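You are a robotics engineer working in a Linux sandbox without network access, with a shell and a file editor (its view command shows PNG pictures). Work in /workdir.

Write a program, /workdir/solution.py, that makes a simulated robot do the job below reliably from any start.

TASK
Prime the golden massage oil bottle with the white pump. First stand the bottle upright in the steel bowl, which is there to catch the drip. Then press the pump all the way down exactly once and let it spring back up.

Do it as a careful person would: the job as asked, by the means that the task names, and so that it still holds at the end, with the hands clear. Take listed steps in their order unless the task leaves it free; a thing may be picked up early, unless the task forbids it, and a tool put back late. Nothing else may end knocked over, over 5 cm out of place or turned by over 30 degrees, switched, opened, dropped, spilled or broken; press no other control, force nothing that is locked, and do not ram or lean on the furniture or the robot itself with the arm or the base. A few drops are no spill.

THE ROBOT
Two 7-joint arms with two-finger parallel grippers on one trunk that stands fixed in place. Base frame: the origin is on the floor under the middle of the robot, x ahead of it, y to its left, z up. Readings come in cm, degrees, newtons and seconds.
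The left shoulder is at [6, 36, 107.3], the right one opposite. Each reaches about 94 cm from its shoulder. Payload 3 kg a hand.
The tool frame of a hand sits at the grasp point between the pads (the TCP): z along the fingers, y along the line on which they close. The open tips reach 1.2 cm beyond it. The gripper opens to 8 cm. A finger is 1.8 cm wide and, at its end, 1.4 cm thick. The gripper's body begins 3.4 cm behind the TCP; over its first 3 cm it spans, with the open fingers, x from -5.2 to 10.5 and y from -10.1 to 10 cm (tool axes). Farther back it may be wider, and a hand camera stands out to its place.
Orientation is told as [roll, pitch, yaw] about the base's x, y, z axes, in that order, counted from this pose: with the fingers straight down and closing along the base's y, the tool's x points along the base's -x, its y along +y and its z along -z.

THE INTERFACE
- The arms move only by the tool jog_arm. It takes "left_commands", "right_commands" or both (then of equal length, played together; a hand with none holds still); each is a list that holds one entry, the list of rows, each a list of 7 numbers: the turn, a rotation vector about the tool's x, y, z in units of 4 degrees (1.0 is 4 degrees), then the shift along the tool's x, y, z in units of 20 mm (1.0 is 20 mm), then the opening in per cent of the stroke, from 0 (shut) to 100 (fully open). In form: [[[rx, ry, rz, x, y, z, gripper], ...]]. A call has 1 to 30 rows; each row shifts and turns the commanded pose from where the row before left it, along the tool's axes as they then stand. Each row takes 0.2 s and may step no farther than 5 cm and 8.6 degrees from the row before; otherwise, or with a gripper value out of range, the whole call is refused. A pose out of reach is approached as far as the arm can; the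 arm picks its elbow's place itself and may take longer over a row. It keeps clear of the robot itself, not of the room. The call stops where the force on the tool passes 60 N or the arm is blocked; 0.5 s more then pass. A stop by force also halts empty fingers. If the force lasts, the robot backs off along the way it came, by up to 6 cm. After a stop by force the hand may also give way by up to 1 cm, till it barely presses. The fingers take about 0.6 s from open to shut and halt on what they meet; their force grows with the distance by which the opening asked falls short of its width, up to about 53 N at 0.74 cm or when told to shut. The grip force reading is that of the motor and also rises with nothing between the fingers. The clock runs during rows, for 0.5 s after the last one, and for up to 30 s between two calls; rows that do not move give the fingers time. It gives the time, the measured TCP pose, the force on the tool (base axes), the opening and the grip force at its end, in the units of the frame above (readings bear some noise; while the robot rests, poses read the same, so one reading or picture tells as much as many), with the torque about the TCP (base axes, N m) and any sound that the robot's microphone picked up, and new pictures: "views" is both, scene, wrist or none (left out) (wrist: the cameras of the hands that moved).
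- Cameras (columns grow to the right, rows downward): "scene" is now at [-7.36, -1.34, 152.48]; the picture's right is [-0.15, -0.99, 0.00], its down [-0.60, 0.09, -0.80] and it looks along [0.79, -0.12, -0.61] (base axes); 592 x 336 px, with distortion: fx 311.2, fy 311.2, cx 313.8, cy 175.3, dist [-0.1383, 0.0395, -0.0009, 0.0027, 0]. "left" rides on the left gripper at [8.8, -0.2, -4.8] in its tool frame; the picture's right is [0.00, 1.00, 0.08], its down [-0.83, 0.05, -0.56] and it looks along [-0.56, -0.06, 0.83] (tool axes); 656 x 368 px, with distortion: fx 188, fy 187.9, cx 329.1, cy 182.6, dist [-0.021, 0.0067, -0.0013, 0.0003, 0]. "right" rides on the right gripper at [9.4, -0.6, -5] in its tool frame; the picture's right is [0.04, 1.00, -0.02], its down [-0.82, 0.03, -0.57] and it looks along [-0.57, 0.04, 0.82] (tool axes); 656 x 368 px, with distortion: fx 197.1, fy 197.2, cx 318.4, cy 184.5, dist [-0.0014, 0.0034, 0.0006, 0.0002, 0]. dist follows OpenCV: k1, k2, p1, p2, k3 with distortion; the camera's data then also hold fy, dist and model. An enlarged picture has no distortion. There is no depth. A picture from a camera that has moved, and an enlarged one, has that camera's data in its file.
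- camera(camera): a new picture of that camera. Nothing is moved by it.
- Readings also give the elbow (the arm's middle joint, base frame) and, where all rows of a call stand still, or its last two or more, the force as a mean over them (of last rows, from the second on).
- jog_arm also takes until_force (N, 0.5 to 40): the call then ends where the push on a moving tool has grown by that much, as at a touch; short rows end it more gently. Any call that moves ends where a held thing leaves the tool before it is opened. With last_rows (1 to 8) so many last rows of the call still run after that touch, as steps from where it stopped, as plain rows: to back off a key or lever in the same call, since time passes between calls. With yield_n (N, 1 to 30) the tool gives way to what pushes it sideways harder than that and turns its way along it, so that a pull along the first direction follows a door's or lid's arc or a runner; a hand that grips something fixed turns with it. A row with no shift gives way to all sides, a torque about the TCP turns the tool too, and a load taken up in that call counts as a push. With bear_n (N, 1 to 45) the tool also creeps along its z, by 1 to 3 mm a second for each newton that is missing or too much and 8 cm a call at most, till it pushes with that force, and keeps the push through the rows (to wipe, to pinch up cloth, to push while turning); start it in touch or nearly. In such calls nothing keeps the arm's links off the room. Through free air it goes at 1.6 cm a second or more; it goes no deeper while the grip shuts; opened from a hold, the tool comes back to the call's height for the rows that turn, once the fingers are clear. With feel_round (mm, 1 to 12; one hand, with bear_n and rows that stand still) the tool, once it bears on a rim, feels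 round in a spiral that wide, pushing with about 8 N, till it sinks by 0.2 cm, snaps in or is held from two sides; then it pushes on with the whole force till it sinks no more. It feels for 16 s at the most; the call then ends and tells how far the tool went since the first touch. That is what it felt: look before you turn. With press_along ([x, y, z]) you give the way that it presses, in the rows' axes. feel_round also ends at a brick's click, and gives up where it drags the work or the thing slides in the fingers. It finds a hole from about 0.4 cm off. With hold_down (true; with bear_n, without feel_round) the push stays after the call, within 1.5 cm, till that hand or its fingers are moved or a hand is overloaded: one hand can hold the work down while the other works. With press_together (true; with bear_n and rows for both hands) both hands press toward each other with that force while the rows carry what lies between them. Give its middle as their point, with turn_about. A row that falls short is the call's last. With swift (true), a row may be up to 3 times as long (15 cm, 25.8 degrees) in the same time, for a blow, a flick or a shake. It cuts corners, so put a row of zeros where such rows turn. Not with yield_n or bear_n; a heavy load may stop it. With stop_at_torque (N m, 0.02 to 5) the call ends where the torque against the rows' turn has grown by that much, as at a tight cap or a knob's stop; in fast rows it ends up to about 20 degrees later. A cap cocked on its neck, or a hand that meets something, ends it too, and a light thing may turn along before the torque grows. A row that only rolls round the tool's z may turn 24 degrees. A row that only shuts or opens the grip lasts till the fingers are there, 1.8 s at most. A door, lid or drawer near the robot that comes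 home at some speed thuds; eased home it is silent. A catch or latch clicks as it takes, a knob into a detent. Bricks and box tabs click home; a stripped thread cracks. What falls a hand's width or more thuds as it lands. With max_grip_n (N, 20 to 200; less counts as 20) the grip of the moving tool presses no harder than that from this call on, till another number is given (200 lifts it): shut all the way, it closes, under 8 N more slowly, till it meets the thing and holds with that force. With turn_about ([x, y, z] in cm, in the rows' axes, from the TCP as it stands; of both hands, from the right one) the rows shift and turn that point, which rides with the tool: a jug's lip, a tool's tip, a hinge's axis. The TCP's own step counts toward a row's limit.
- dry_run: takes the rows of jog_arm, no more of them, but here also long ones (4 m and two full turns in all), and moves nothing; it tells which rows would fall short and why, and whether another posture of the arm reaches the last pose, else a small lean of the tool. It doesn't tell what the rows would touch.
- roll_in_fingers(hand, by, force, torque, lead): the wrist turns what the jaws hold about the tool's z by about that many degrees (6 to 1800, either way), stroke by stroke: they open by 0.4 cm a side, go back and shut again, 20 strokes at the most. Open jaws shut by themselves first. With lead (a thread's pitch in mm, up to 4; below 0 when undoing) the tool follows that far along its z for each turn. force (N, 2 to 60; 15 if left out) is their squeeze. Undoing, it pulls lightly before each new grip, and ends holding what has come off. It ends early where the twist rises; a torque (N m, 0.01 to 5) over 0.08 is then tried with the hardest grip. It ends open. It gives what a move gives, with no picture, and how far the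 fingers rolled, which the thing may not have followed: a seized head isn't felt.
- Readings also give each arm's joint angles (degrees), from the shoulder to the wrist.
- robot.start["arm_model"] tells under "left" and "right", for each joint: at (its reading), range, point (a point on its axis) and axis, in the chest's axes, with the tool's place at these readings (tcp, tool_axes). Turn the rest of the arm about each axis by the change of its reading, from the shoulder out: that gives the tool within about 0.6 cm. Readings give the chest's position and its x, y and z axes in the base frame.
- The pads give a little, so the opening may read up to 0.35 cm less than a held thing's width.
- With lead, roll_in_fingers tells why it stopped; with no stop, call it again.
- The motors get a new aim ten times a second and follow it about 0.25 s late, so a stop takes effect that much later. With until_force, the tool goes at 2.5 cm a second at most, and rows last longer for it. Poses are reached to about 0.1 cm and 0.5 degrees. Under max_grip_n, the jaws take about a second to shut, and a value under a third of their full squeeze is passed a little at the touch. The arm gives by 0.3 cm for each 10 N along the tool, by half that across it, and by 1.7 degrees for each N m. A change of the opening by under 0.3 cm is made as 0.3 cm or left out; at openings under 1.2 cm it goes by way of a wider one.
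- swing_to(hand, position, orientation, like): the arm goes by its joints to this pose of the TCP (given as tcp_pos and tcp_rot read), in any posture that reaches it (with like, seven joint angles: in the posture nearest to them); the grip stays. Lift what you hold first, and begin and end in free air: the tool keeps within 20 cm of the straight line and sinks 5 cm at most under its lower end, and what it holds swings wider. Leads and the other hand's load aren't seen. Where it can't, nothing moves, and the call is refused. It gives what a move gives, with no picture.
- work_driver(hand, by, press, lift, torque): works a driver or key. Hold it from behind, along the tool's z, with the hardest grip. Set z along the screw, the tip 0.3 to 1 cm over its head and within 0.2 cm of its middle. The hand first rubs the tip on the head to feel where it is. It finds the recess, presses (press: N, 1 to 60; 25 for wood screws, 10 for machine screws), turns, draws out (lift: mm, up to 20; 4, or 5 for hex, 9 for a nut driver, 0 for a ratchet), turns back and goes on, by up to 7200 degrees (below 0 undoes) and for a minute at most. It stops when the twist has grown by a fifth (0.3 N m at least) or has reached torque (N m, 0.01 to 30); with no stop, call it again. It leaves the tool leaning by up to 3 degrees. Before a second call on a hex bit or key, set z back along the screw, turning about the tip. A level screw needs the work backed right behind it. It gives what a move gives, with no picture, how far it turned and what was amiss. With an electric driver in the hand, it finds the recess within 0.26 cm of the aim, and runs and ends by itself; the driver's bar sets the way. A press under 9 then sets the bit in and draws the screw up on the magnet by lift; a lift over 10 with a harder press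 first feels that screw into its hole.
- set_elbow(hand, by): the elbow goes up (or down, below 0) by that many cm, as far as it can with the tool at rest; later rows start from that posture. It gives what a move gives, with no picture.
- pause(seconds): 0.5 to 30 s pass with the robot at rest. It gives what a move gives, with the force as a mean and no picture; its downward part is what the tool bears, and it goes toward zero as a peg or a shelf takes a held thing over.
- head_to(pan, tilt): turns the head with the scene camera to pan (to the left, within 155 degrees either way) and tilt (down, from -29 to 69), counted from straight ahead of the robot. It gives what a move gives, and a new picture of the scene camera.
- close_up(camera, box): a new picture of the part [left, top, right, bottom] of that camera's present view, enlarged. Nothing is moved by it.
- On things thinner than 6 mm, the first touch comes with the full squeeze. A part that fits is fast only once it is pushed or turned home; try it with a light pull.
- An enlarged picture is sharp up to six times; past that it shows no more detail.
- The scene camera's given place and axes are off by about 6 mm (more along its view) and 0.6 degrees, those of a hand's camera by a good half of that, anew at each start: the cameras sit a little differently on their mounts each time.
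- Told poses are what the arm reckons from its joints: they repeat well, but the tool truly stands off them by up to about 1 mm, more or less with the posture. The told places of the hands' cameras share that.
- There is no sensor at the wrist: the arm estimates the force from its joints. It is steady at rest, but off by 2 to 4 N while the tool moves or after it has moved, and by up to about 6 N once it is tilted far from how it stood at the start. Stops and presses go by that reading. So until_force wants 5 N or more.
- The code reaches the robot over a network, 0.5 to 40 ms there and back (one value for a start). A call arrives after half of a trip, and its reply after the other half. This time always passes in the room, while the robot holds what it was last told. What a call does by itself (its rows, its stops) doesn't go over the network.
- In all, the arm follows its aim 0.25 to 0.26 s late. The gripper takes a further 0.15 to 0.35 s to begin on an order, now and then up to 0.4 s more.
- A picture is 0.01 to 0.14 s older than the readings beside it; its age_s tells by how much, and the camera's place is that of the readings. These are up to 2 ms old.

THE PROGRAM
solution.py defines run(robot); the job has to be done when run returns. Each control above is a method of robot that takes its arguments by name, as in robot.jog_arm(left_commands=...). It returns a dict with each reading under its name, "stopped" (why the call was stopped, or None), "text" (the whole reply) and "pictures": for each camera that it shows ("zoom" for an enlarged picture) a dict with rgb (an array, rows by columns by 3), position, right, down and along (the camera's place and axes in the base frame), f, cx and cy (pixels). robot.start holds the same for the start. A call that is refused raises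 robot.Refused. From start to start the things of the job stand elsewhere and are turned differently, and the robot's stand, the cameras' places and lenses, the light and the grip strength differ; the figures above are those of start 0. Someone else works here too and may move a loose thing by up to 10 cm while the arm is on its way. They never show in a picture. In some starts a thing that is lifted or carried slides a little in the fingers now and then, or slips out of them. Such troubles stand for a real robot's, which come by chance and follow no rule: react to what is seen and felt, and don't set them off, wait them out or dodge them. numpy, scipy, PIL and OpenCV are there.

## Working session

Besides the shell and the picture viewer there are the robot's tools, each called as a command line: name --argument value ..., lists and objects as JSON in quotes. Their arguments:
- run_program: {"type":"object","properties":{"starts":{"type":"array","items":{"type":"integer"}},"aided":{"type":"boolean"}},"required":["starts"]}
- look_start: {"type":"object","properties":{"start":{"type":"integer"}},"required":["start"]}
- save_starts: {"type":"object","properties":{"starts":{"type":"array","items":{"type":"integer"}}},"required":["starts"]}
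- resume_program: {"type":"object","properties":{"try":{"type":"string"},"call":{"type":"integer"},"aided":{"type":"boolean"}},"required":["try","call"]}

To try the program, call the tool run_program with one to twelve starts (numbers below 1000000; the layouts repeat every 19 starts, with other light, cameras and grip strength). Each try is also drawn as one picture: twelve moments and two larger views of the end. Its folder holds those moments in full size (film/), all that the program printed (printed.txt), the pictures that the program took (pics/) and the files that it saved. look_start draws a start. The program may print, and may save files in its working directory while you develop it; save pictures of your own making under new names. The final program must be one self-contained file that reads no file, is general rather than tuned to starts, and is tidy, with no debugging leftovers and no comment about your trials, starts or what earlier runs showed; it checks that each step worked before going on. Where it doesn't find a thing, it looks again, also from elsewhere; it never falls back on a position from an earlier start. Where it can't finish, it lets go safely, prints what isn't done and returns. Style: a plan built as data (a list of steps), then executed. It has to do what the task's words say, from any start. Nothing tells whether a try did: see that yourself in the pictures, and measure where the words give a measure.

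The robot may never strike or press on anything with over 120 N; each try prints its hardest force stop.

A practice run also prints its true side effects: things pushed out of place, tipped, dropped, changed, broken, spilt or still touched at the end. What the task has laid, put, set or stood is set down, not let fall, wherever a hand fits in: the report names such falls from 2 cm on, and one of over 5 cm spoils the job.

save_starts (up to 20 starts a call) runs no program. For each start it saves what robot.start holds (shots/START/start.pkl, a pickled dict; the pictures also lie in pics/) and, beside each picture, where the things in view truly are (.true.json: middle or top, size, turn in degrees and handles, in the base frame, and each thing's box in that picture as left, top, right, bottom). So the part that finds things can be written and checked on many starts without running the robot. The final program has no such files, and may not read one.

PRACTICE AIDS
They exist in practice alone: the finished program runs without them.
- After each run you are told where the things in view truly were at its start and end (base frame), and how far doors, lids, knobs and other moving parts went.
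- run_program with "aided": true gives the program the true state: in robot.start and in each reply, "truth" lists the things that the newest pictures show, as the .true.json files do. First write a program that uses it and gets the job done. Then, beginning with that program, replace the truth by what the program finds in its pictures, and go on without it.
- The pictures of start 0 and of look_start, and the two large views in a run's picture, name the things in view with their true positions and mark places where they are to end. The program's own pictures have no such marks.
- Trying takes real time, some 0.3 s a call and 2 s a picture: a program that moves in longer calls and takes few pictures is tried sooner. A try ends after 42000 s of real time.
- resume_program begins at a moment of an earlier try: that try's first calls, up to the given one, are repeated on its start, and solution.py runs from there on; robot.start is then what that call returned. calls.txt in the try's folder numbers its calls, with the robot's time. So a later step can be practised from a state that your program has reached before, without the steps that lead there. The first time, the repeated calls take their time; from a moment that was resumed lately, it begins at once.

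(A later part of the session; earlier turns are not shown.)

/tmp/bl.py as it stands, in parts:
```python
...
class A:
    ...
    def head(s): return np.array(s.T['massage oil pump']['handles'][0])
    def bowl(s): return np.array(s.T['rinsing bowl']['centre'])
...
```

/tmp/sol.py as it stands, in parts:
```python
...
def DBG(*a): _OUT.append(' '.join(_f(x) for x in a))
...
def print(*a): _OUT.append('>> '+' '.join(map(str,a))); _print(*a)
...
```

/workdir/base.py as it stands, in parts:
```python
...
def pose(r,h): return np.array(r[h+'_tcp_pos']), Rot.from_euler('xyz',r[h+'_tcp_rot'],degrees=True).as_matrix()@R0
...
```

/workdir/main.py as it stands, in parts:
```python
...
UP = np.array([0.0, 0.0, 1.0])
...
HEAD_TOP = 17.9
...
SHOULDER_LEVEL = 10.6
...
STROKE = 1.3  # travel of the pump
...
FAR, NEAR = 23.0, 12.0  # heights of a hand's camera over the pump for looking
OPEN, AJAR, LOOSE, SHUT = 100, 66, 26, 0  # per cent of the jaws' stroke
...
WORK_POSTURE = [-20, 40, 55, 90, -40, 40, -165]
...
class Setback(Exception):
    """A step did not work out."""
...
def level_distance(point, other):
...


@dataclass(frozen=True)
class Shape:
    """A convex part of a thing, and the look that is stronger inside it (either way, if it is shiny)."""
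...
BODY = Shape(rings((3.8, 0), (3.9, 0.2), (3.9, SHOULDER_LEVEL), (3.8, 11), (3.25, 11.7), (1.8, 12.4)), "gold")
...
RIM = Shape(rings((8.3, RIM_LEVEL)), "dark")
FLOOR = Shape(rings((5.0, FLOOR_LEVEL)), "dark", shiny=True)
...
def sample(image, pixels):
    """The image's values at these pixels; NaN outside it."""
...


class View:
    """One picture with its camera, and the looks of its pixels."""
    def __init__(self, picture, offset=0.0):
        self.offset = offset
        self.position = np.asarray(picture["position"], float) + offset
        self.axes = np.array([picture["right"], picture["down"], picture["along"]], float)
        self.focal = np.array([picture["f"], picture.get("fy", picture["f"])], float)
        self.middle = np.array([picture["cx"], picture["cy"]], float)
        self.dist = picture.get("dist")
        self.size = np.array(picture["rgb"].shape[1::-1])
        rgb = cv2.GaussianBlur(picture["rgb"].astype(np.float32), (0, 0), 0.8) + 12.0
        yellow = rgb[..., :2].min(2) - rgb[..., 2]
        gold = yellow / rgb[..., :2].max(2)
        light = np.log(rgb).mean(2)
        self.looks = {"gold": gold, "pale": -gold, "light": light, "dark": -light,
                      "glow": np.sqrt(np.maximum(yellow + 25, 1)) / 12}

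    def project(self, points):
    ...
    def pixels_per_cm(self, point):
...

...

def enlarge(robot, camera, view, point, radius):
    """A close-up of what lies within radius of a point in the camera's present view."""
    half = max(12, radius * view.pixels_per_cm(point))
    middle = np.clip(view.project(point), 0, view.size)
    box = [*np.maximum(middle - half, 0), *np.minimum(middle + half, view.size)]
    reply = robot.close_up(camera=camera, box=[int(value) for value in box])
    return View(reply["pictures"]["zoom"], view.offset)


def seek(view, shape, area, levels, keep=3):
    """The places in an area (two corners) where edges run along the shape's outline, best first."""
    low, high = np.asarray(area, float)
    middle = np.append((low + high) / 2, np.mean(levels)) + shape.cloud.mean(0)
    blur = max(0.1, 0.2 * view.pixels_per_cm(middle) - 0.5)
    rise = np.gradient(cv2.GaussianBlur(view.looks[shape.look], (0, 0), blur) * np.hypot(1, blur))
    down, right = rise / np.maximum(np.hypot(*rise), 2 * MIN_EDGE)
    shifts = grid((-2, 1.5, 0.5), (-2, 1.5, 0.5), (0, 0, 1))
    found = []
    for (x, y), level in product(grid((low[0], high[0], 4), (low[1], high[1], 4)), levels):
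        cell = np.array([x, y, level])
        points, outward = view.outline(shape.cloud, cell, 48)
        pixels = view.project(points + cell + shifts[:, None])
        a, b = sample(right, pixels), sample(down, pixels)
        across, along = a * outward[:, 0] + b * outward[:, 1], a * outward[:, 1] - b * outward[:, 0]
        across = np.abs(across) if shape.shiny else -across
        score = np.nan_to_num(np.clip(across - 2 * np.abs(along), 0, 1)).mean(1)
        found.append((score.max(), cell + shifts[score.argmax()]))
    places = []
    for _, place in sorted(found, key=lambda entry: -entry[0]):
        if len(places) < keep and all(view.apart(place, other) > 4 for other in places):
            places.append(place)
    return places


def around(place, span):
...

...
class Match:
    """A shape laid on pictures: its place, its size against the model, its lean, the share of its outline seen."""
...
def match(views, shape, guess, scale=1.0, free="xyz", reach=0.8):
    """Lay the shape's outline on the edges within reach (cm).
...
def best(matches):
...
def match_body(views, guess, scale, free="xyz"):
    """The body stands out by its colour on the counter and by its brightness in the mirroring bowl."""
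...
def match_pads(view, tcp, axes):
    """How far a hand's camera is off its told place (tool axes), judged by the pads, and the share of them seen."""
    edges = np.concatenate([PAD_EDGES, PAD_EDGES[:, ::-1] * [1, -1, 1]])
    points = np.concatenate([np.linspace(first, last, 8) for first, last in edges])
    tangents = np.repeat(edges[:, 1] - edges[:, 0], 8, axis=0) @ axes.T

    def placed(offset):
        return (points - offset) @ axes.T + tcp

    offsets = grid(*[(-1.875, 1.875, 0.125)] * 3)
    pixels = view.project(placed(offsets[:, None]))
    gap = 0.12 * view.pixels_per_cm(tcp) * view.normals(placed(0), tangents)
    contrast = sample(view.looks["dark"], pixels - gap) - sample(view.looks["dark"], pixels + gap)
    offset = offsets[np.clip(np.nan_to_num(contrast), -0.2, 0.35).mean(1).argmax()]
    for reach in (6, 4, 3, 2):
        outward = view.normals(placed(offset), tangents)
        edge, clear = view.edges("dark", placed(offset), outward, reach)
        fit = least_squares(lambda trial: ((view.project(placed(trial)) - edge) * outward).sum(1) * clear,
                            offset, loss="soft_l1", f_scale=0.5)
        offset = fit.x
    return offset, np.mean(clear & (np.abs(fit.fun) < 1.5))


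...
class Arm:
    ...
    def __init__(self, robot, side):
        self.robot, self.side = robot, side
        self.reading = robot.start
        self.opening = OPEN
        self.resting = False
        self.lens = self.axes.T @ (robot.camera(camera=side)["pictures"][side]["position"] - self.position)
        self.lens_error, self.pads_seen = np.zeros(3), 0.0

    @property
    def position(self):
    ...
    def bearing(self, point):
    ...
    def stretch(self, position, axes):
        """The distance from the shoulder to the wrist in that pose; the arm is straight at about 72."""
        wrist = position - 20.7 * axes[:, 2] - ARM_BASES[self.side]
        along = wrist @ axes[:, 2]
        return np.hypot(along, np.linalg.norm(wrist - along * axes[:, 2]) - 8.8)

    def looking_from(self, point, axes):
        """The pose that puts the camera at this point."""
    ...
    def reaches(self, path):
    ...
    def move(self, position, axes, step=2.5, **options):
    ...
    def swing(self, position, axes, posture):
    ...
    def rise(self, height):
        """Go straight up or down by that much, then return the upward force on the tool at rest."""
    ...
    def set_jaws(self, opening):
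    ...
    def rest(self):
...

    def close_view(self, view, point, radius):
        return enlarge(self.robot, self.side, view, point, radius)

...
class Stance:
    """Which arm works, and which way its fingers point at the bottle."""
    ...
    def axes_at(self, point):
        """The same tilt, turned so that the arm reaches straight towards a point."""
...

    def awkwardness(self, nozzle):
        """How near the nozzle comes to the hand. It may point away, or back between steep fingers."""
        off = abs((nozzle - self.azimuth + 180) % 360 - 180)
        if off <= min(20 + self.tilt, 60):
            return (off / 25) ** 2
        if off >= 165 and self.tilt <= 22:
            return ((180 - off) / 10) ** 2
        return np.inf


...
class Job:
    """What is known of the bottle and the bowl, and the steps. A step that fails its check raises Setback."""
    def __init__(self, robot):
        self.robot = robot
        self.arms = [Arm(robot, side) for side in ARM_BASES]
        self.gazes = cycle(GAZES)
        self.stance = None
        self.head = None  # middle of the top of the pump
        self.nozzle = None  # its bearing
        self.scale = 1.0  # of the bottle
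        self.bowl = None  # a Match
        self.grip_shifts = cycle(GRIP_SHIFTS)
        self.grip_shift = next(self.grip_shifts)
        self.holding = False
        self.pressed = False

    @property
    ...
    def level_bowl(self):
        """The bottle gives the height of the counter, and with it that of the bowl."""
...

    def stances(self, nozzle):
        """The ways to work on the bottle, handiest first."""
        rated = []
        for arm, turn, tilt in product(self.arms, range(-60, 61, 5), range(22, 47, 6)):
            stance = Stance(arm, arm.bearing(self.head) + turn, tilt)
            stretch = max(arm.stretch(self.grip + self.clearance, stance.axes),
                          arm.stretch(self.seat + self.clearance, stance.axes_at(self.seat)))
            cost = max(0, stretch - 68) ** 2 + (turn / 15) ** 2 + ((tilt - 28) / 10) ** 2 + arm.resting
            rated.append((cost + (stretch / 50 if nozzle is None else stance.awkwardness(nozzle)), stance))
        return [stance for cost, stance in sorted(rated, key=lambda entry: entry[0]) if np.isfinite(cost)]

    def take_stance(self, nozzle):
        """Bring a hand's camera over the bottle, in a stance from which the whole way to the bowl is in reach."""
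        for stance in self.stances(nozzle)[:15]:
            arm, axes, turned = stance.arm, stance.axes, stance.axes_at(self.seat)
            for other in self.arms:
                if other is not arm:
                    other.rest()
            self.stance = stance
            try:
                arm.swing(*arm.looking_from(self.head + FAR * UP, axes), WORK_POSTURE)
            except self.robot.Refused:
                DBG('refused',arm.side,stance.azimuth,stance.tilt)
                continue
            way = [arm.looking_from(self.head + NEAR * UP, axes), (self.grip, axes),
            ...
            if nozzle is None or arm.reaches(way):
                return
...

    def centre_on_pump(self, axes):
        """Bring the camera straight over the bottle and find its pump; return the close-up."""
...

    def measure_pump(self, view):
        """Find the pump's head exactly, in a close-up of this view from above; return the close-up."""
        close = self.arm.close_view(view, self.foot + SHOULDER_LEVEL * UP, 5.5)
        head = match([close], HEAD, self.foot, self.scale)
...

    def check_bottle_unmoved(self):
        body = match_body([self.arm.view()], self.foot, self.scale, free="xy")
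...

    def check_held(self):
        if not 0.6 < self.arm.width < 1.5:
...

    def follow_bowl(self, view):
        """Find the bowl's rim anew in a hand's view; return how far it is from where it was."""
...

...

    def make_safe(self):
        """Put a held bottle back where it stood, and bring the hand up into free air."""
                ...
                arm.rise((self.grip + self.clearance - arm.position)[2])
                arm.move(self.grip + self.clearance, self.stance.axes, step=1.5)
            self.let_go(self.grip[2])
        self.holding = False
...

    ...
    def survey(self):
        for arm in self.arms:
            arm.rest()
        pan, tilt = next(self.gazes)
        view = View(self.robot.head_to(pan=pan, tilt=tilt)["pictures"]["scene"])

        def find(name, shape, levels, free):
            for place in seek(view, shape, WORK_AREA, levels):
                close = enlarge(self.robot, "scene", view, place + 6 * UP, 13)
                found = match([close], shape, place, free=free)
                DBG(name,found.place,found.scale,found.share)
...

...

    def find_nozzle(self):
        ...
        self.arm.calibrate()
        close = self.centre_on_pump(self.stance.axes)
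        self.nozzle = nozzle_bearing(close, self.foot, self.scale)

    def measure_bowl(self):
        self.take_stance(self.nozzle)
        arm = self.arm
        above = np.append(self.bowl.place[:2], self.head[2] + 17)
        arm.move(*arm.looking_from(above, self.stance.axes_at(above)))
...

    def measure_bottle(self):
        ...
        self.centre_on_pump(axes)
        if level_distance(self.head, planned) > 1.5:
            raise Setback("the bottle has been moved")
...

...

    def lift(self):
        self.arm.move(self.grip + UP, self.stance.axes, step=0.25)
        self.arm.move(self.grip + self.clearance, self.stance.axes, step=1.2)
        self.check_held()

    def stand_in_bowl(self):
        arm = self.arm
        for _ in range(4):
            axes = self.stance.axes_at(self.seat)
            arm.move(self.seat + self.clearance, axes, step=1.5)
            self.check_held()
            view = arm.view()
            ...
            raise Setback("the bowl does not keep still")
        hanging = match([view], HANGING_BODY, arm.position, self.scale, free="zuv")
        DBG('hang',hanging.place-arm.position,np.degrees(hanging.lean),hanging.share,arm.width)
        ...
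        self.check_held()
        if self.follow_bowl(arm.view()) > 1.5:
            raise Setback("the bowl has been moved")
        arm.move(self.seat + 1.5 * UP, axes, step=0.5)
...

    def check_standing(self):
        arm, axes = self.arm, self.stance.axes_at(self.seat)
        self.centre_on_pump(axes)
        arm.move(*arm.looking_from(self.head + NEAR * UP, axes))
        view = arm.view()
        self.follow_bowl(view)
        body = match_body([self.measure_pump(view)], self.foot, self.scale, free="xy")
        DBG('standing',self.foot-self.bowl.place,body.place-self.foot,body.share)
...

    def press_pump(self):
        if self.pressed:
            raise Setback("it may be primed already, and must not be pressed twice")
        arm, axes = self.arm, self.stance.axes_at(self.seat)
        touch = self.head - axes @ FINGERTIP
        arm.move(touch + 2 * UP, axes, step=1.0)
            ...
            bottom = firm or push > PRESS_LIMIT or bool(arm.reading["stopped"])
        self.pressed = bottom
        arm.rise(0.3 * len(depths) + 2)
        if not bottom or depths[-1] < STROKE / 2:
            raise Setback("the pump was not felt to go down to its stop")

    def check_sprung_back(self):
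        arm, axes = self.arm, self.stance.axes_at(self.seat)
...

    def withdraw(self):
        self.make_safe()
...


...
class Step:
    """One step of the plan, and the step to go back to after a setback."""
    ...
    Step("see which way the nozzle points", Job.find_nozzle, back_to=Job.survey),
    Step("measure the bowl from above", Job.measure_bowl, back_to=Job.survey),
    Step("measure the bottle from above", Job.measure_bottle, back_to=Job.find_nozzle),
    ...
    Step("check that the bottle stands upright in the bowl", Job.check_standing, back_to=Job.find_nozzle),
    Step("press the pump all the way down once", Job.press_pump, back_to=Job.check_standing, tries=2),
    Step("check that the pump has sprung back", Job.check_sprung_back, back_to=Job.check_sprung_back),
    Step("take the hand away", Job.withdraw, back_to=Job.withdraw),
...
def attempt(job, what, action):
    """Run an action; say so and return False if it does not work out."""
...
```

View /tmp/m.png

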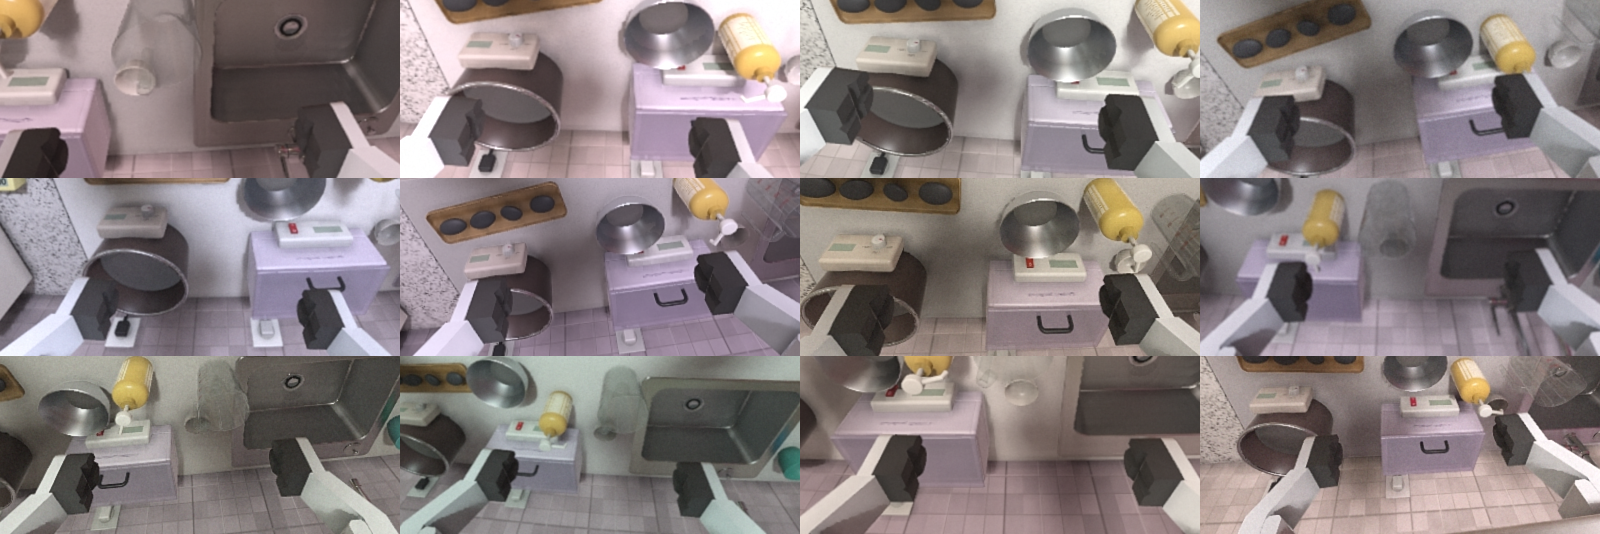

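```bash
cd /workdir && python - <<'E'
s=open('main.py').read()
def rep(a,b):
    global s
    assert s.count(a)==1,(s.count(a),a); s=s.replace(a,b)
i=s.index('def enlarge('); j=s.index('def seek(')
s=s[:i].rstrip()+'''

    def box(self, point, radius):
        """A box of the picture's shape, inside it, that holds what lies within radius of a point."""
        half = self.size * np.clip(radius * self.pixels_per_cm(point) / self.size[1], 0.05, 0.5)
        middle = np.clip(self.project(point), half, self.size - half)
        return [int(value) for value in (*(middle - half), *(middle + half))]


'''+s[j:]
rep('        self.offset = offset\n','')
i=s.index('    def close_view('); j=s.index('@dataclass(frozen=True)\nclass Stance')
s=s[:i]+'''    def close_up(self, box):
        return self.robot.close_up(camera=self.side, box=box)["pictures"]["zoom"]

    def close_view(self, box):
        return View(self.close_up(box), self.axes @ self.lens_error)

    @property
    def calibrated(self):
        return self.pads_seen > 0.55

    def calibrate(self):
        """Find the camera's true place on the hand from where it sees the open pads.

        They keep their place in the picture, so a mean of pictures washes out what lies behind them.
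        """
        if self.pads_seen < 0.85:
            picture = self.close_up(self.pad_box)
            self.pad_pictures.append(picture["rgb"])
            view = View({**picture, "rgb": np.mean(self.pad_pictures, axis=0)})
            error, self.pads_seen = match_pads(view, self.position, self.axes)
            self.lens_error = error if self.calibrated else np.zeros(3)
            DBG('pads',self.side,error,self.pads_seen)


'''+s[j:]
rep('''        self.lens = self.axes.T @ (robot.camera(camera=side)["pictures"][side]["position"] - self.position)
        self.lens_error, self.pads_seen = np.zeros(3), 0.0
''','''        self.lens_error = np.zeros(3)  # of the camera's told place, tool axes
        view = self.view()
        self.lens = self.axes.T @ (view.position - self.position)
        self.pad_box, self.pad_pictures, self.pads_seen = view.box(self.position, 4.4), [], 0.0
''')
rep('self.arm.close_view(view, self.foot + SHOULDER_LEVEL * UP, 5.5)','self.arm.close_view(view.box(self.foot + SHOULDER_LEVEL * UP, 5.5))')
rep('close = enlarge(self.robot, "scene", view, place + 6 * UP, 13)\n                found = match([close], shape, place, free=free)',
    'reply = self.robot.close_up(camera="scene", box=view.box(place + 6 * UP, 13))\n                found = match([View(reply["pictures"]["zoom"])], shape, place, free=free)')
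rep('''    offset = offsets[np.clip(np.nan_to_num(contrast), -0.2, 0.35).mean(1).argmax()]''','''    score = np.clip(np.nan_to_num(contrast, nan=0.05), -0.2, 0.35).mean(1) - 0.01 * (offsets ** 2).sum(1)
    offset = offsets[score.argmax()]''')
rep('''    return offset, np.mean(clear & (np.abs(fit.fun) < 1.5))''','''    in_view = np.isfinite(sample(view.looks["dark"], view.project(placed(offset))))
    return offset, np.sum(clear & (np.abs(fit.fun) < 1.5)) / max(in_view.sum(), len(points) / 3)''')
rep('''        arm.swing(*arm.looking_from(self.head + FAR * UP, axes), WORK_POSTURE)
        arm.calibrate()
        self.centre_on_pump(axes)
''','''        arm.swing(*arm.looking_from(self.head + FAR * UP, axes), WORK_POSTURE)
        self.centre_on_pump(axes)
''')
rep('''    def measure_bowl(self):
        self.take_stance(self.nozzle)
        arm = self.arm
''','''    def choose_hand(self):
        self.take_stance(self.nozzle)
        arm, axes = self.arm, self.stance.axes
        arm.calibrate()
        for shift in ([6, 0, -6], [4, 8, -4], [4, -8, -4], [0, 0, -9]):
            if arm.pads_seen < 0.75:
                arm.move(*arm.looking_from(self.head + FAR * UP + shift, axes))
                arm.calibrate()
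        if not arm.calibrated:
            raise Setback("its camera does not see its pads well")

    def measure_bowl(self):
        arm = self.arm
''')
rep('''    Step("measure the bowl from above"''','''    Step("make a hand ready for the grip", Job.choose_hand, back_to=Job.survey),
    Step("measure the bowl from above"''')
rep('''        for arm in self.arms:
            arm.rest()
        pan, tilt''','''        for arm in self.arms:
            if arm.width < 7.8:
                arm.set_jaws(OPEN)
            arm.rest()
        pan, tilt''')
open('main.py','w').write(s)
E
cat > t6.py <<'E'
import glob,pickle
import main; from main import *
from base import pose
from mont import mont
A=[];I=[]
def crop(pic,box):
    l,t,r,b=box; k=656/(r-l); im=cv2.resize(pic['rgb'][t:b,l:r],None,fx=k,fy=k,interpolation=cv2.INTER_CUBIC)
    return {**pic,'rgb':im,'f':pic['f']*k,'fy':pic['fy']*k,'cx':(pic['cx']-l+.5)*k-.5,'cy':(pic['cy']-t+.5)*k-.5}
L=pickle.load(open('runs/014_start106/log.pkl','rb')); P=[]
for l in L:
    if l['tag'] in('22','18','28'):
        p,R=pose(l['r'],'left'); box=P and box or View(l['pic']).box(p,4.4); c=crop(l['pic'],box); P.append(c['rgb']); print(match_pads(View({**c,'rgb':np.mean(P,0)}),p,R))
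for d in sorted(glob.glob('shots/*')):
    S=pickle.load(open(d+'/start.pkl','rb'))
    for h in('left','right'):
        p,R=pose(S,h); pic=S['pictures'][h]; o,s=match_pads(View(crop(pic,View(pic).box(p,4.4))),p,R); A.append([*o,s,S[h+'_width']])
A=np.array(A); np.set_printoptions(suppress=True,linewidth=150,precision=2); print(A.min(0),A.mean(0),A.max(0),A.std(0),sep='\n'); print(A[np.argsort(A[:,3])[:6]])
E
python t6.py; grep -B5 -A1 '>> Could' runs/014_start10[27]/out.txt | cut -c25-130
```

```text
(array([-0.49729223,  0.32859733,  0.63780427]), np.float64(0.8043478260869565))
(array([-0.51884298,  0.33052798,  0.59581674]), np.float64(0.6956521739130435))
(array([-0.5228243 ,  0.31845313,  0.63929273]), np.float64(0.6956521739130435))
[-1.   -0.57 -1.04  0.43  7.99]
[-0.24  0.03 -0.    0.86  8.  ]
[0.38 0.55 1.06 0.96 8.02]
[0.32 0.23 0.4  0.09 0.01]
[[-0.29 -0.06 -0.3   0.43  8.  ]
 [-0.27  0.15  0.23  0.66  8.  ]
 [-0.37  0.02  0.28  0.67  8.  ]
 [-0.55  0.08 -0.02  0.69  7.99]
 [-0.19  0.02  0.45  0.69  8.02]
 [ 0.31 -0.21 -1.04  0.69  7.99]]
t-pump [75.97 13.15 109.12] 0.933
t-size 1.005
t-## 24 grip the stem of the pump
t-  truth@27 ([70.7, 12.6, 98.1], 0, -250.0, [70.7, 12.6, 109.2], 0.0, [73.2, -2.4, 94.8])
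t-unmoved [-1.22 2.02 3.47] [-0.23 0.32 0.00] 0.14
t:>> Could not grip the stem of the pump: the bottle has been moved.
t-## 27 free the hand

t-size 1.001
t-## 28 grip the stem of the pump
t-unmoved [-2.77 -1.45 3.21] [-0.03 0.03 0.00] 0.82
t-  truth@33 ([74.0, 9.9, 98.8], 0, 7.0, [74.0, 9.9, 109.9], 0.0, [75.4, -9.4, 95.5])
t-unmoved [-2.07 -1.10 1.94] [-0.93 -0.39 0.00] 0.22
t:>> Could not grip the stem of the pump: the bottle has been moved.
t-## 33 free the hand
```

```bash
cd /workdir && cat > t7.py <<'E'
import glob,json,numpy as np
SH={'left':np.array([6,36,107.3]),'right':np.array([6,-36,107.3])}
wrap=lambda a:(a+180)%360-180
def st(h,p,az,t):
    a,t=np.radians(az),np.radians(t); z=np.stack([np.cos(a)*np.sin(t),np.sin(a)*np.sin(t),-np.cos(t)+0*a],-1); d=np.array(p)-20.7*z-SH[h]; a=(d*z).sum(-1)
    return np.hypot(a,np.linalg.norm(d-a[...,None]*z,axis=-1)-8.8)
rad=lambda h,p:np.degrees(np.arctan2(*(p-SH[h])[1::-1]))
L={}
for d in glob.glob('shots/*'):
    for f in glob.glob(d+'/pics/*.true.json'):
        T=json.load(open(f)); T=T if isinstance(T,list) else T['things']; L.setdefault(int(d[6:])%19,{}).update({t['name']:t for t in T})
rng=np.random.default_rng(0); tot=[]
for k in sorted(L):
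    T=L[k]; b0=np.array(T['massage oil bottle']['centre']); w=np.array(T['rinsing bowl']['centre']); noz=T['massage oil bottle']['yaw']-90; z=T['rinsing bowl']['foot_top_z'][0]
    sw=T.get('paraffin bath power switch',{}).get('centre',[88,-10,0]); jug=np.array(T.get('measuring jug',{}).get('centre',[0,0,0])); R=[]
    while len(R)<300:
        a=rng.uniform(0,6.283); b=b0+rng.uniform(4,10)*np.array([np.cos(a),np.sin(a),0])
        if np.hypot(*(b-w)[:2])<13 or np.hypot(*(b-jug)[:2])<11 or b[0]>sw[0]-4+3*(b[1]>sw[1]+20) or b[0]<sw[0]-27: continue
        r=[False]*4
        for h in SH:
            d,t=np.meshgrid(np.arange(-60,61,5),[22,28,34,40,46,52,58]); az=rad(h,b)+d; off=abs(wrap(az-noz))
            s0=np.maximum(st(h,[*b[:2],z+15.4],az,t),st(h,[*b[:2],z+17],az,t))<71.5
            s=s0&(st(h,[*b[:2],z+24.7],az,t)<71.5)&(st(h,[*w[:2],z+25],rad(h,w)+0*d,t)<71.5)
            A=((off<=np.minimum(60,20+t))|((off>=165)&(t<=22)))&(t<=46)
            r[0]|=(s&A).any(); r[1]|=(s0&A).any(); r[2]|=(s0&(A|(off>=160)&(t<=46))).any(); r[3]|=(s0&(A|(off>=160)&(t<=46)|(off<=20+t)|(off<=100)&(t>=58))).any()
        R.append(r)
    f=1-np.mean(R,0); tot.append(f)
    if f[0]>0: print(k,b0[:2],round(wrap(noz)),sw[:2],f.round(2))
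print(np.mean(tot,0).round(3))
E
python t7.py
```

```text
1 [76.4  2.1] -166 [88, -10] [0.1 0.  0.  0. ]
6 [80.8 14.3] 166 [88, -10] [0.02 0.   0.   0.  ]
7 [76. 13.] 112 [88, -10] [0.13 0.   0.   0.  ]
14 [76.6  9.4] 107 [88, -10] [0.21 0.02 0.   0.  ]
[0.024 0.001 0.    0.   ]
```

```bash
cd /workdir && python - <<'E'
s=open('main.py').read()
def rep(a,b):
    global s
    assert s.count(a)==1,(s.count(a),a); s=s.replace(a,b)
def between(a,b,new):
    global s
    i=s.index(a); j=s.index(b,i); s=s[:i]+new+s[j:]
rep('''GAZES = ''','''FULL_STRETCH = 71.9  # from shoulder to wrist
GAZES = ''')
rep('in that pose; the arm is straight at about 72."""','in that pose."""')
rep('''    def awkwardness(self, nozzle):''','''    def looking_down(self, point):
        """The pose that puts the camera at this point with the least stretch."""
        return self.arm.looking_from(point, self.axes_at(point))

    def carrying(self, point):
        """The pose that holds the tool at this point, drawn in a little where the arm would be straight."""
        axes = self.axes_at(point)
        ahead = np.cross(UP, axes[:, 1])
        excess = self.arm.stretch(point, axes) - (FULL_STRETCH - 1)
        return point - np.clip(1.15 * excess, 0, 3) * ahead, axes

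    def awkwardness(self, nozzle):''')
between('    def stances(self, nozzle):','    def measure_pump','''    def way(self, stance):
        """The poses from the look at the bottle to the bottle standing in the bowl."""
        return [stance.looking_down(self.head + FAR * UP),
                stance.arm.looking_from(self.head + NEAR * UP, stance.axes),
                (self.grip, stance.axes),
                stance.carrying(self.grip + self.clearance),
                (self.seat + self.clearance, stance.axes_at(self.seat)),
                (self.seat, stance.axes_at(self.seat))]

    def stances(self, nozzle):
        """The ways to work on the bottle, handiest first; while the nozzle is unknown, to look at it."""
        rated = []
        for arm, turn, tilt in product(self.arms, range(-60, 61, 5), range(22, 47, 6)):
            stance = Stance(arm, arm.bearing(self.head) + turn, tilt)
            stretch = max(arm.stretch(*pose) for pose in self.way(stance))
            cost = max(0, stretch - 68) ** 2 + (turn / 15) ** 2 + ((tilt - 28) / 10) ** 2 + arm.resting
            cost += 100 * (stretch > FULL_STRETCH)
            cost += stretch / 50 if nozzle is None else stance.awkwardness(nozzle)
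            rated.append((cost, stance))
        return [stance for cost, stance in sorted(rated, key=lambda entry: entry[0]) if np.isfinite(cost)]

    def take_stance(self, nozzle):
        """Bring a hand's camera over the bottle, in a stance from which the whole way is in reach."""
        for stance in self.stances(nozzle)[:15]:
            self.stance = stance
            self.idle_arm.rest()
            try:
                self.arm.swing(*stance.looking_down(self.head + FAR * UP), WORK_POSTURE)
            except self.robot.Refused:
                DBG('refused',self.arm.side,stance.azimuth,stance.tilt)
                continue
            DBG('stance',self.arm.side,stance.azimuth,stance.tilt,nozzle,self.arm.reading[self.arm.side+'_joint angles'])
            if nozzle is None or self.arm.reaches(self.way(stance)):
                return
        raise Setback("no hand reaches the pump's stem past its nozzle")

    def centre_on_pump(self):
        """Bring the camera straight over the bottle and find its pump; return the close-up."""
        for _ in range(4):
            self.arm.move(*self.stance.looking_down(self.head + FAR * UP))
            view = self.arm.view()
            body = best(match_body([view], place, self.scale)
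                        for look in ("gold", "light")
                        for place in seek(view, replace(BODY, look=look), around(self.foot, 12), [self.foot[2]], 1))
            DBG('centre',body.place,body.share)
            if body.share < 0.4 or abs(body.place[2] - self.foot[2]) > 5:
                raise Setback("the bottle does not stand where it was")
            self.head = body.place + HEAD_TOP * self.scale * UP
            if level_distance(self.head, view.position) < 1.5:
                return self.measure_pump(view)
        raise Setback("the bottle does not keep still")

''')
rep('''    @property
    def foot(self):''','''    @property
    def idle_arm(self):
        return next(arm for arm in self.arms if arm is not self.arm)

    @property
    def foot(self):''')
between('    def check_bottle_unmoved','    def check_held','''    def stands_at(self, foot, tolerance):
        """Whether the working hand's camera sees the bottle standing there."""
        body = match_body([self.arm.view()], foot, self.scale, free="xy")
        DBG('unmoved',self.arm.position-foot,body.place-foot,body.share)
        return body.share > 0.25 and level_distance(body.place, foot) < tolerance

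    def check_bottle_unmoved(self):
        if not self.stands_at(self.foot, 0.7):
            raise Setback("the bottle has been moved")

''')
between('    def follow_bowl','    def make_safe','''    def scene_view(self):
        return View(self.robot.camera(camera="scene")["pictures"]["scene"])

    def follow_bowl(self, view):
        """Find the bowl's rim anew, near where it was; return whether this view shows it."""
        guesses = [self.bowl.place, *seek(view, RIM, around(self.bowl.place, 12), [self.bowl.place[2]], 2)]
        rim = best(match([view], RIM, guess, self.bowl.scale, free="xys") for guess in guesses)
        DBG('rim',rim.place,rim.scale,rim.share)
        seen = rim.share > 0.3 and abs(rim.scale - self.bowl.scale) < 0.15
        if seen:
            self.bowl = rim
        return seen

    def centre_on_bowl(self, pose):
        """Go to pose(), which follows the bowl, till the hand sees the bowl where it is expected; return the view."""
        for _ in range(4):
            expected = self.bowl.place
            self.arm.move(*pose(), step=1.5)
            view = self.arm.view()
            if self.follow_bowl(view):
                if level_distance(self.bowl.place, expected) < 2:
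                    return view
            elif not (self.follow_bowl(self.scene_view()) or self.follow_bowl(self.idle_arm.view())):
                break
        raise Setback("the bowl is not seen under the hand")

    def let_go(self, level):
        """Lower the held bottle till it stands, at about this level of the tool, and take the hand off it."""
        arm = self.arm
        arm.rise(level + 1.1 - arm.position[2])
        hanging = np.mean([arm.rise(-0.15) for _ in range(2)])
        for _ in range(12):
            borne = arm.rise(-0.15) - hanging
            DBG('down',arm.position[2]-level,borne)
            if borne > 3.5:
                break
        self.head = np.append(arm.position[:2], level) + self.head - self.grip
        # Pads that still touch the head or the collar would drag the bottle along as they part.
        for shift in (0.0, -0.2, 0.15):
            arm.set_jaws(LOOSE)
            for _ in range(2):
                arm.rise(np.clip(level + shift - arm.position[2], -0.4, 0.4))
            DBG('loose',arm.position[2]-level,arm.reading[arm.side+'_wrist_force'][2]-hanging)
            arm.set_jaws(OPEN)
            if self.stands_at(self.foot, 1.3):
                break
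        self.holding = False
        arm.move(arm.position - 7 * arm.axes[:, 2], arm.axes, step=1.0)

''')
rep('self.centre_on_pump(self.stance.axes)','self.centre_on_pump()')
between('    def choose_hand','        if level_distance(self.head, planned)','''    def choose_hand(self):
        self.take_stance(self.nozzle)
        arm = self.arm
        arm.calibrate()
        for shift in ([0, 0, -9], [0, 7, -6], [0, -7, -6], [-6, 0, 0]):
            pose = self.stance.looking_down(self.head + FAR * UP + shift)
            if arm.pads_seen < 0.7 and arm.reaches([pose]):
                arm.move(*pose)
                arm.calibrate()
        if not arm.calibrated:
            raise Setback("its camera does not see its pads well")

    def measure_bowl(self):
        self.level_bowl()
        view = self.centre_on_bowl(lambda: self.stance.looking_down(self.bowl.place + (HEAD_TOP + 19) * UP))
        floor = match([view], FLOOR, self.bowl.place, self.bowl.scale, free="xys")
        DBG('floor',floor.place,floor.scale,floor.share)
        if not self.in_bowl and (floor.share < 0.3 or level_distance(floor.place, self.bowl.place) > 1):
            raise Setback("no level, empty bowl is seen from above")

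    def measure_bottle(self):
        arm, axes = self.arm, self.stance.axes
        planned = self.head
        arm.swing(*self.stance.looking_down(self.head + FAR * UP), WORK_POSTURE)
        self.centre_on_pump()
''')
between('    def lift(self):','        hanging = match([view], HANGING','''    def lift(self):
        self.arm.move(self.grip + UP, self.stance.axes, step=0.25)
        self.arm.move(*self.stance.carrying(self.grip + self.clearance), step=1.2)
        self.check_held()

    def stand_in_bowl(self):
        arm = self.arm
        view = self.centre_on_bowl(lambda: (self.seat + self.clearance, self.stance.axes_at(self.seat)))
        self.check_held()
        axes = arm.axes
''')
rep('''        if self.follow_bowl(arm.view()) > 1.5:
''','''        if self.follow_bowl(arm.view()) and level_distance(self.seat, arm.position) > 1.5:
''')
between('    def check_standing','        body = match_body([self.measure_pump','''    def check_standing(self):
        self.centre_on_pump()
        self.arm.move(*self.stance.looking_down(self.head + NEAR * UP))
        view = self.arm.view()
        if not self.follow_bowl(view):
            raise Setback("the bowl is not seen round it")
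''')
rep('''        if self.pressed:
            raise Setback("it may be primed already, and must not be pressed twice")
        arm, axes = self.arm, self.stance.axes_at(self.seat)
''','''        if self.travel is None:
            self.push_to_stop()
        if self.travel is None or self.travel < STROKE / 2:
            raise Setback("the pump was not felt to go down to its stop")

    def push_to_stop(self):
        """Push the pump down in short steps till it yields no more, note how far it went, and let it up."""
        arm, axes = self.arm, self.stance.axes_at(self.head)
        self.pump_level = self.head[2]
''')
between('        self.pressed = bottom','    def withdraw','''        if bottom:
            self.travel = depths[-1]
        arm.rise(0.3 * len(depths) + 2)

    def check_sprung_back(self):
        self.arm.move(*self.stance.looking_down(self.head + NEAR * UP))
        self.measure_pump(self.arm.view())
        if self.head[2] < self.pump_level - 0.3:
            raise Setback("the pump is still down")

''')
rep('''        arm.rise(0.3 * len(depths) + 2)
''','''        arm.rise(0.3 * len(depths) + 3)
        arm.set_jaws(OPEN)
''')
# helper above the steps
i=s.index('    def push_to_stop'); j=s.index('    def check_sprung_back'); blk=s[i:j]; s=s[:i]+s[j:]
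rep('    def make_safe(self):',blk+'    def make_safe(self):')
rep('''        self.pressed = False
''','''        self.pump_level = None  # of the pump's top before the press
        self.travel = None  # of the pump in its one press
''')
rep('''                arm.move(self.grip + self.clearance, self.stance.axes, step=1.5)
''','''                arm.move(*self.stance.carrying(self.grip + self.clearance), step=1.5)
            arm.move(self.grip + 1.5 * UP, self.stance.axes, step=1.0)
''')
rep('''        for arm in self.arms:
            if arm.width < 7.8:''','''        self.arms.reverse()  # should one arm be in the other's way, the next try moves it first
        for arm in self.arms:
            if arm.width < 7.8:''')
rep('''back_to=Job.check_standing, tries=2),
''','''back_to=Job.check_standing, tries=3),
    Step("check that the bottle still stands there", Job.check_standing, back_to=Job.find_nozzle),
''')
open('main.py','w').write(s)
E
python - <<'E'
import pickle,glob,numpy as np
off=pickle.load(open('/workdir/off.pkl','rb'))
for s in (12,17,6):
    print(s,[(k[1],v.round(2).tolist()) for k,v in off.items() if f'008_start{s}/' in k[0]], [l.split()[1] for l in open(f'/workdir/runs/008_start{s}/out.txt') if l.startswith('over')])
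    t=[l.split()[1] for l in open(f'/workdir/runs/008_start{s}/out.txt') if l.startswith('over')][0]
    print([l.strip() for l in open(f'/workdir/runs/008_start{s}/calls.txt') if f' {t} s' in l])
P=np.array([[*S['left_tcp_pos'],*S['right_tcp_pos']] for S in (pickle.load(open(f,'rb')) for f in glob.glob('/workdir/shots/*/start.pkl'))]); print(P.min(0),P.max(0))
open('/workdir/resume.py','w').write('''
OFF=%r
def _run(robot):
    job=Job(robot); robot.camera(camera='scene'); arm=min(job.arms,key=lambda a:a.width); arm.opening=SHUT
    w=_T['rinsing bowl']; place=np.array([*w['centre'][:2],w['foot_top_z'][0]]); arm.lens_error=np.array(OFF[round(place[0])])
    job.bowl=Match(place,1.,np.zeros(2),1.); job.head=place+[0,18,17.9]; job.holding=True; job.idle=True
    job.stance=Stance(arm,arm.bearing(place),round(np.degrees(np.arccos(-arm.axes[2,2])))); job.idle_arm.resting=True
    for f in (Job.stand_in_bowl,Job.check_standing): attempt(job,f.__name__,f)
'''%{x:[v.tolist() for k,v in off.items() if f'008_start{s}/' in k[0]][0] for s,x in((12,75),(17,71),(6,73))})
E
cat main.py devlog.py resume.py > solution.py; python -c "import solution"
```

```text
12 [('right', [-0.68, 0.03, 0.28])] ['33.5']
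['25 33.5 s jog_arm', '26 33.5 s camera', '27 33.5 s camera', '28 33.5 s camera']
17 [('right', [-0.32, 0.31, 0.58])] ['35.5']
['25 35.5 s jog_arm', '26 35.5 s camera', '27 35.5 s camera', '28 35.5 s camera']
6 [('left', [-0.41, 0.04, 0.2])] ['43.9']
['37 43.9 s jog_arm', '38 43.9 s camera']
[ 41.09   9.52 126.25  41.26 -36.54 126.47] [ 63.03  37.22 137.94  60.48 -10.62 138.01]
```

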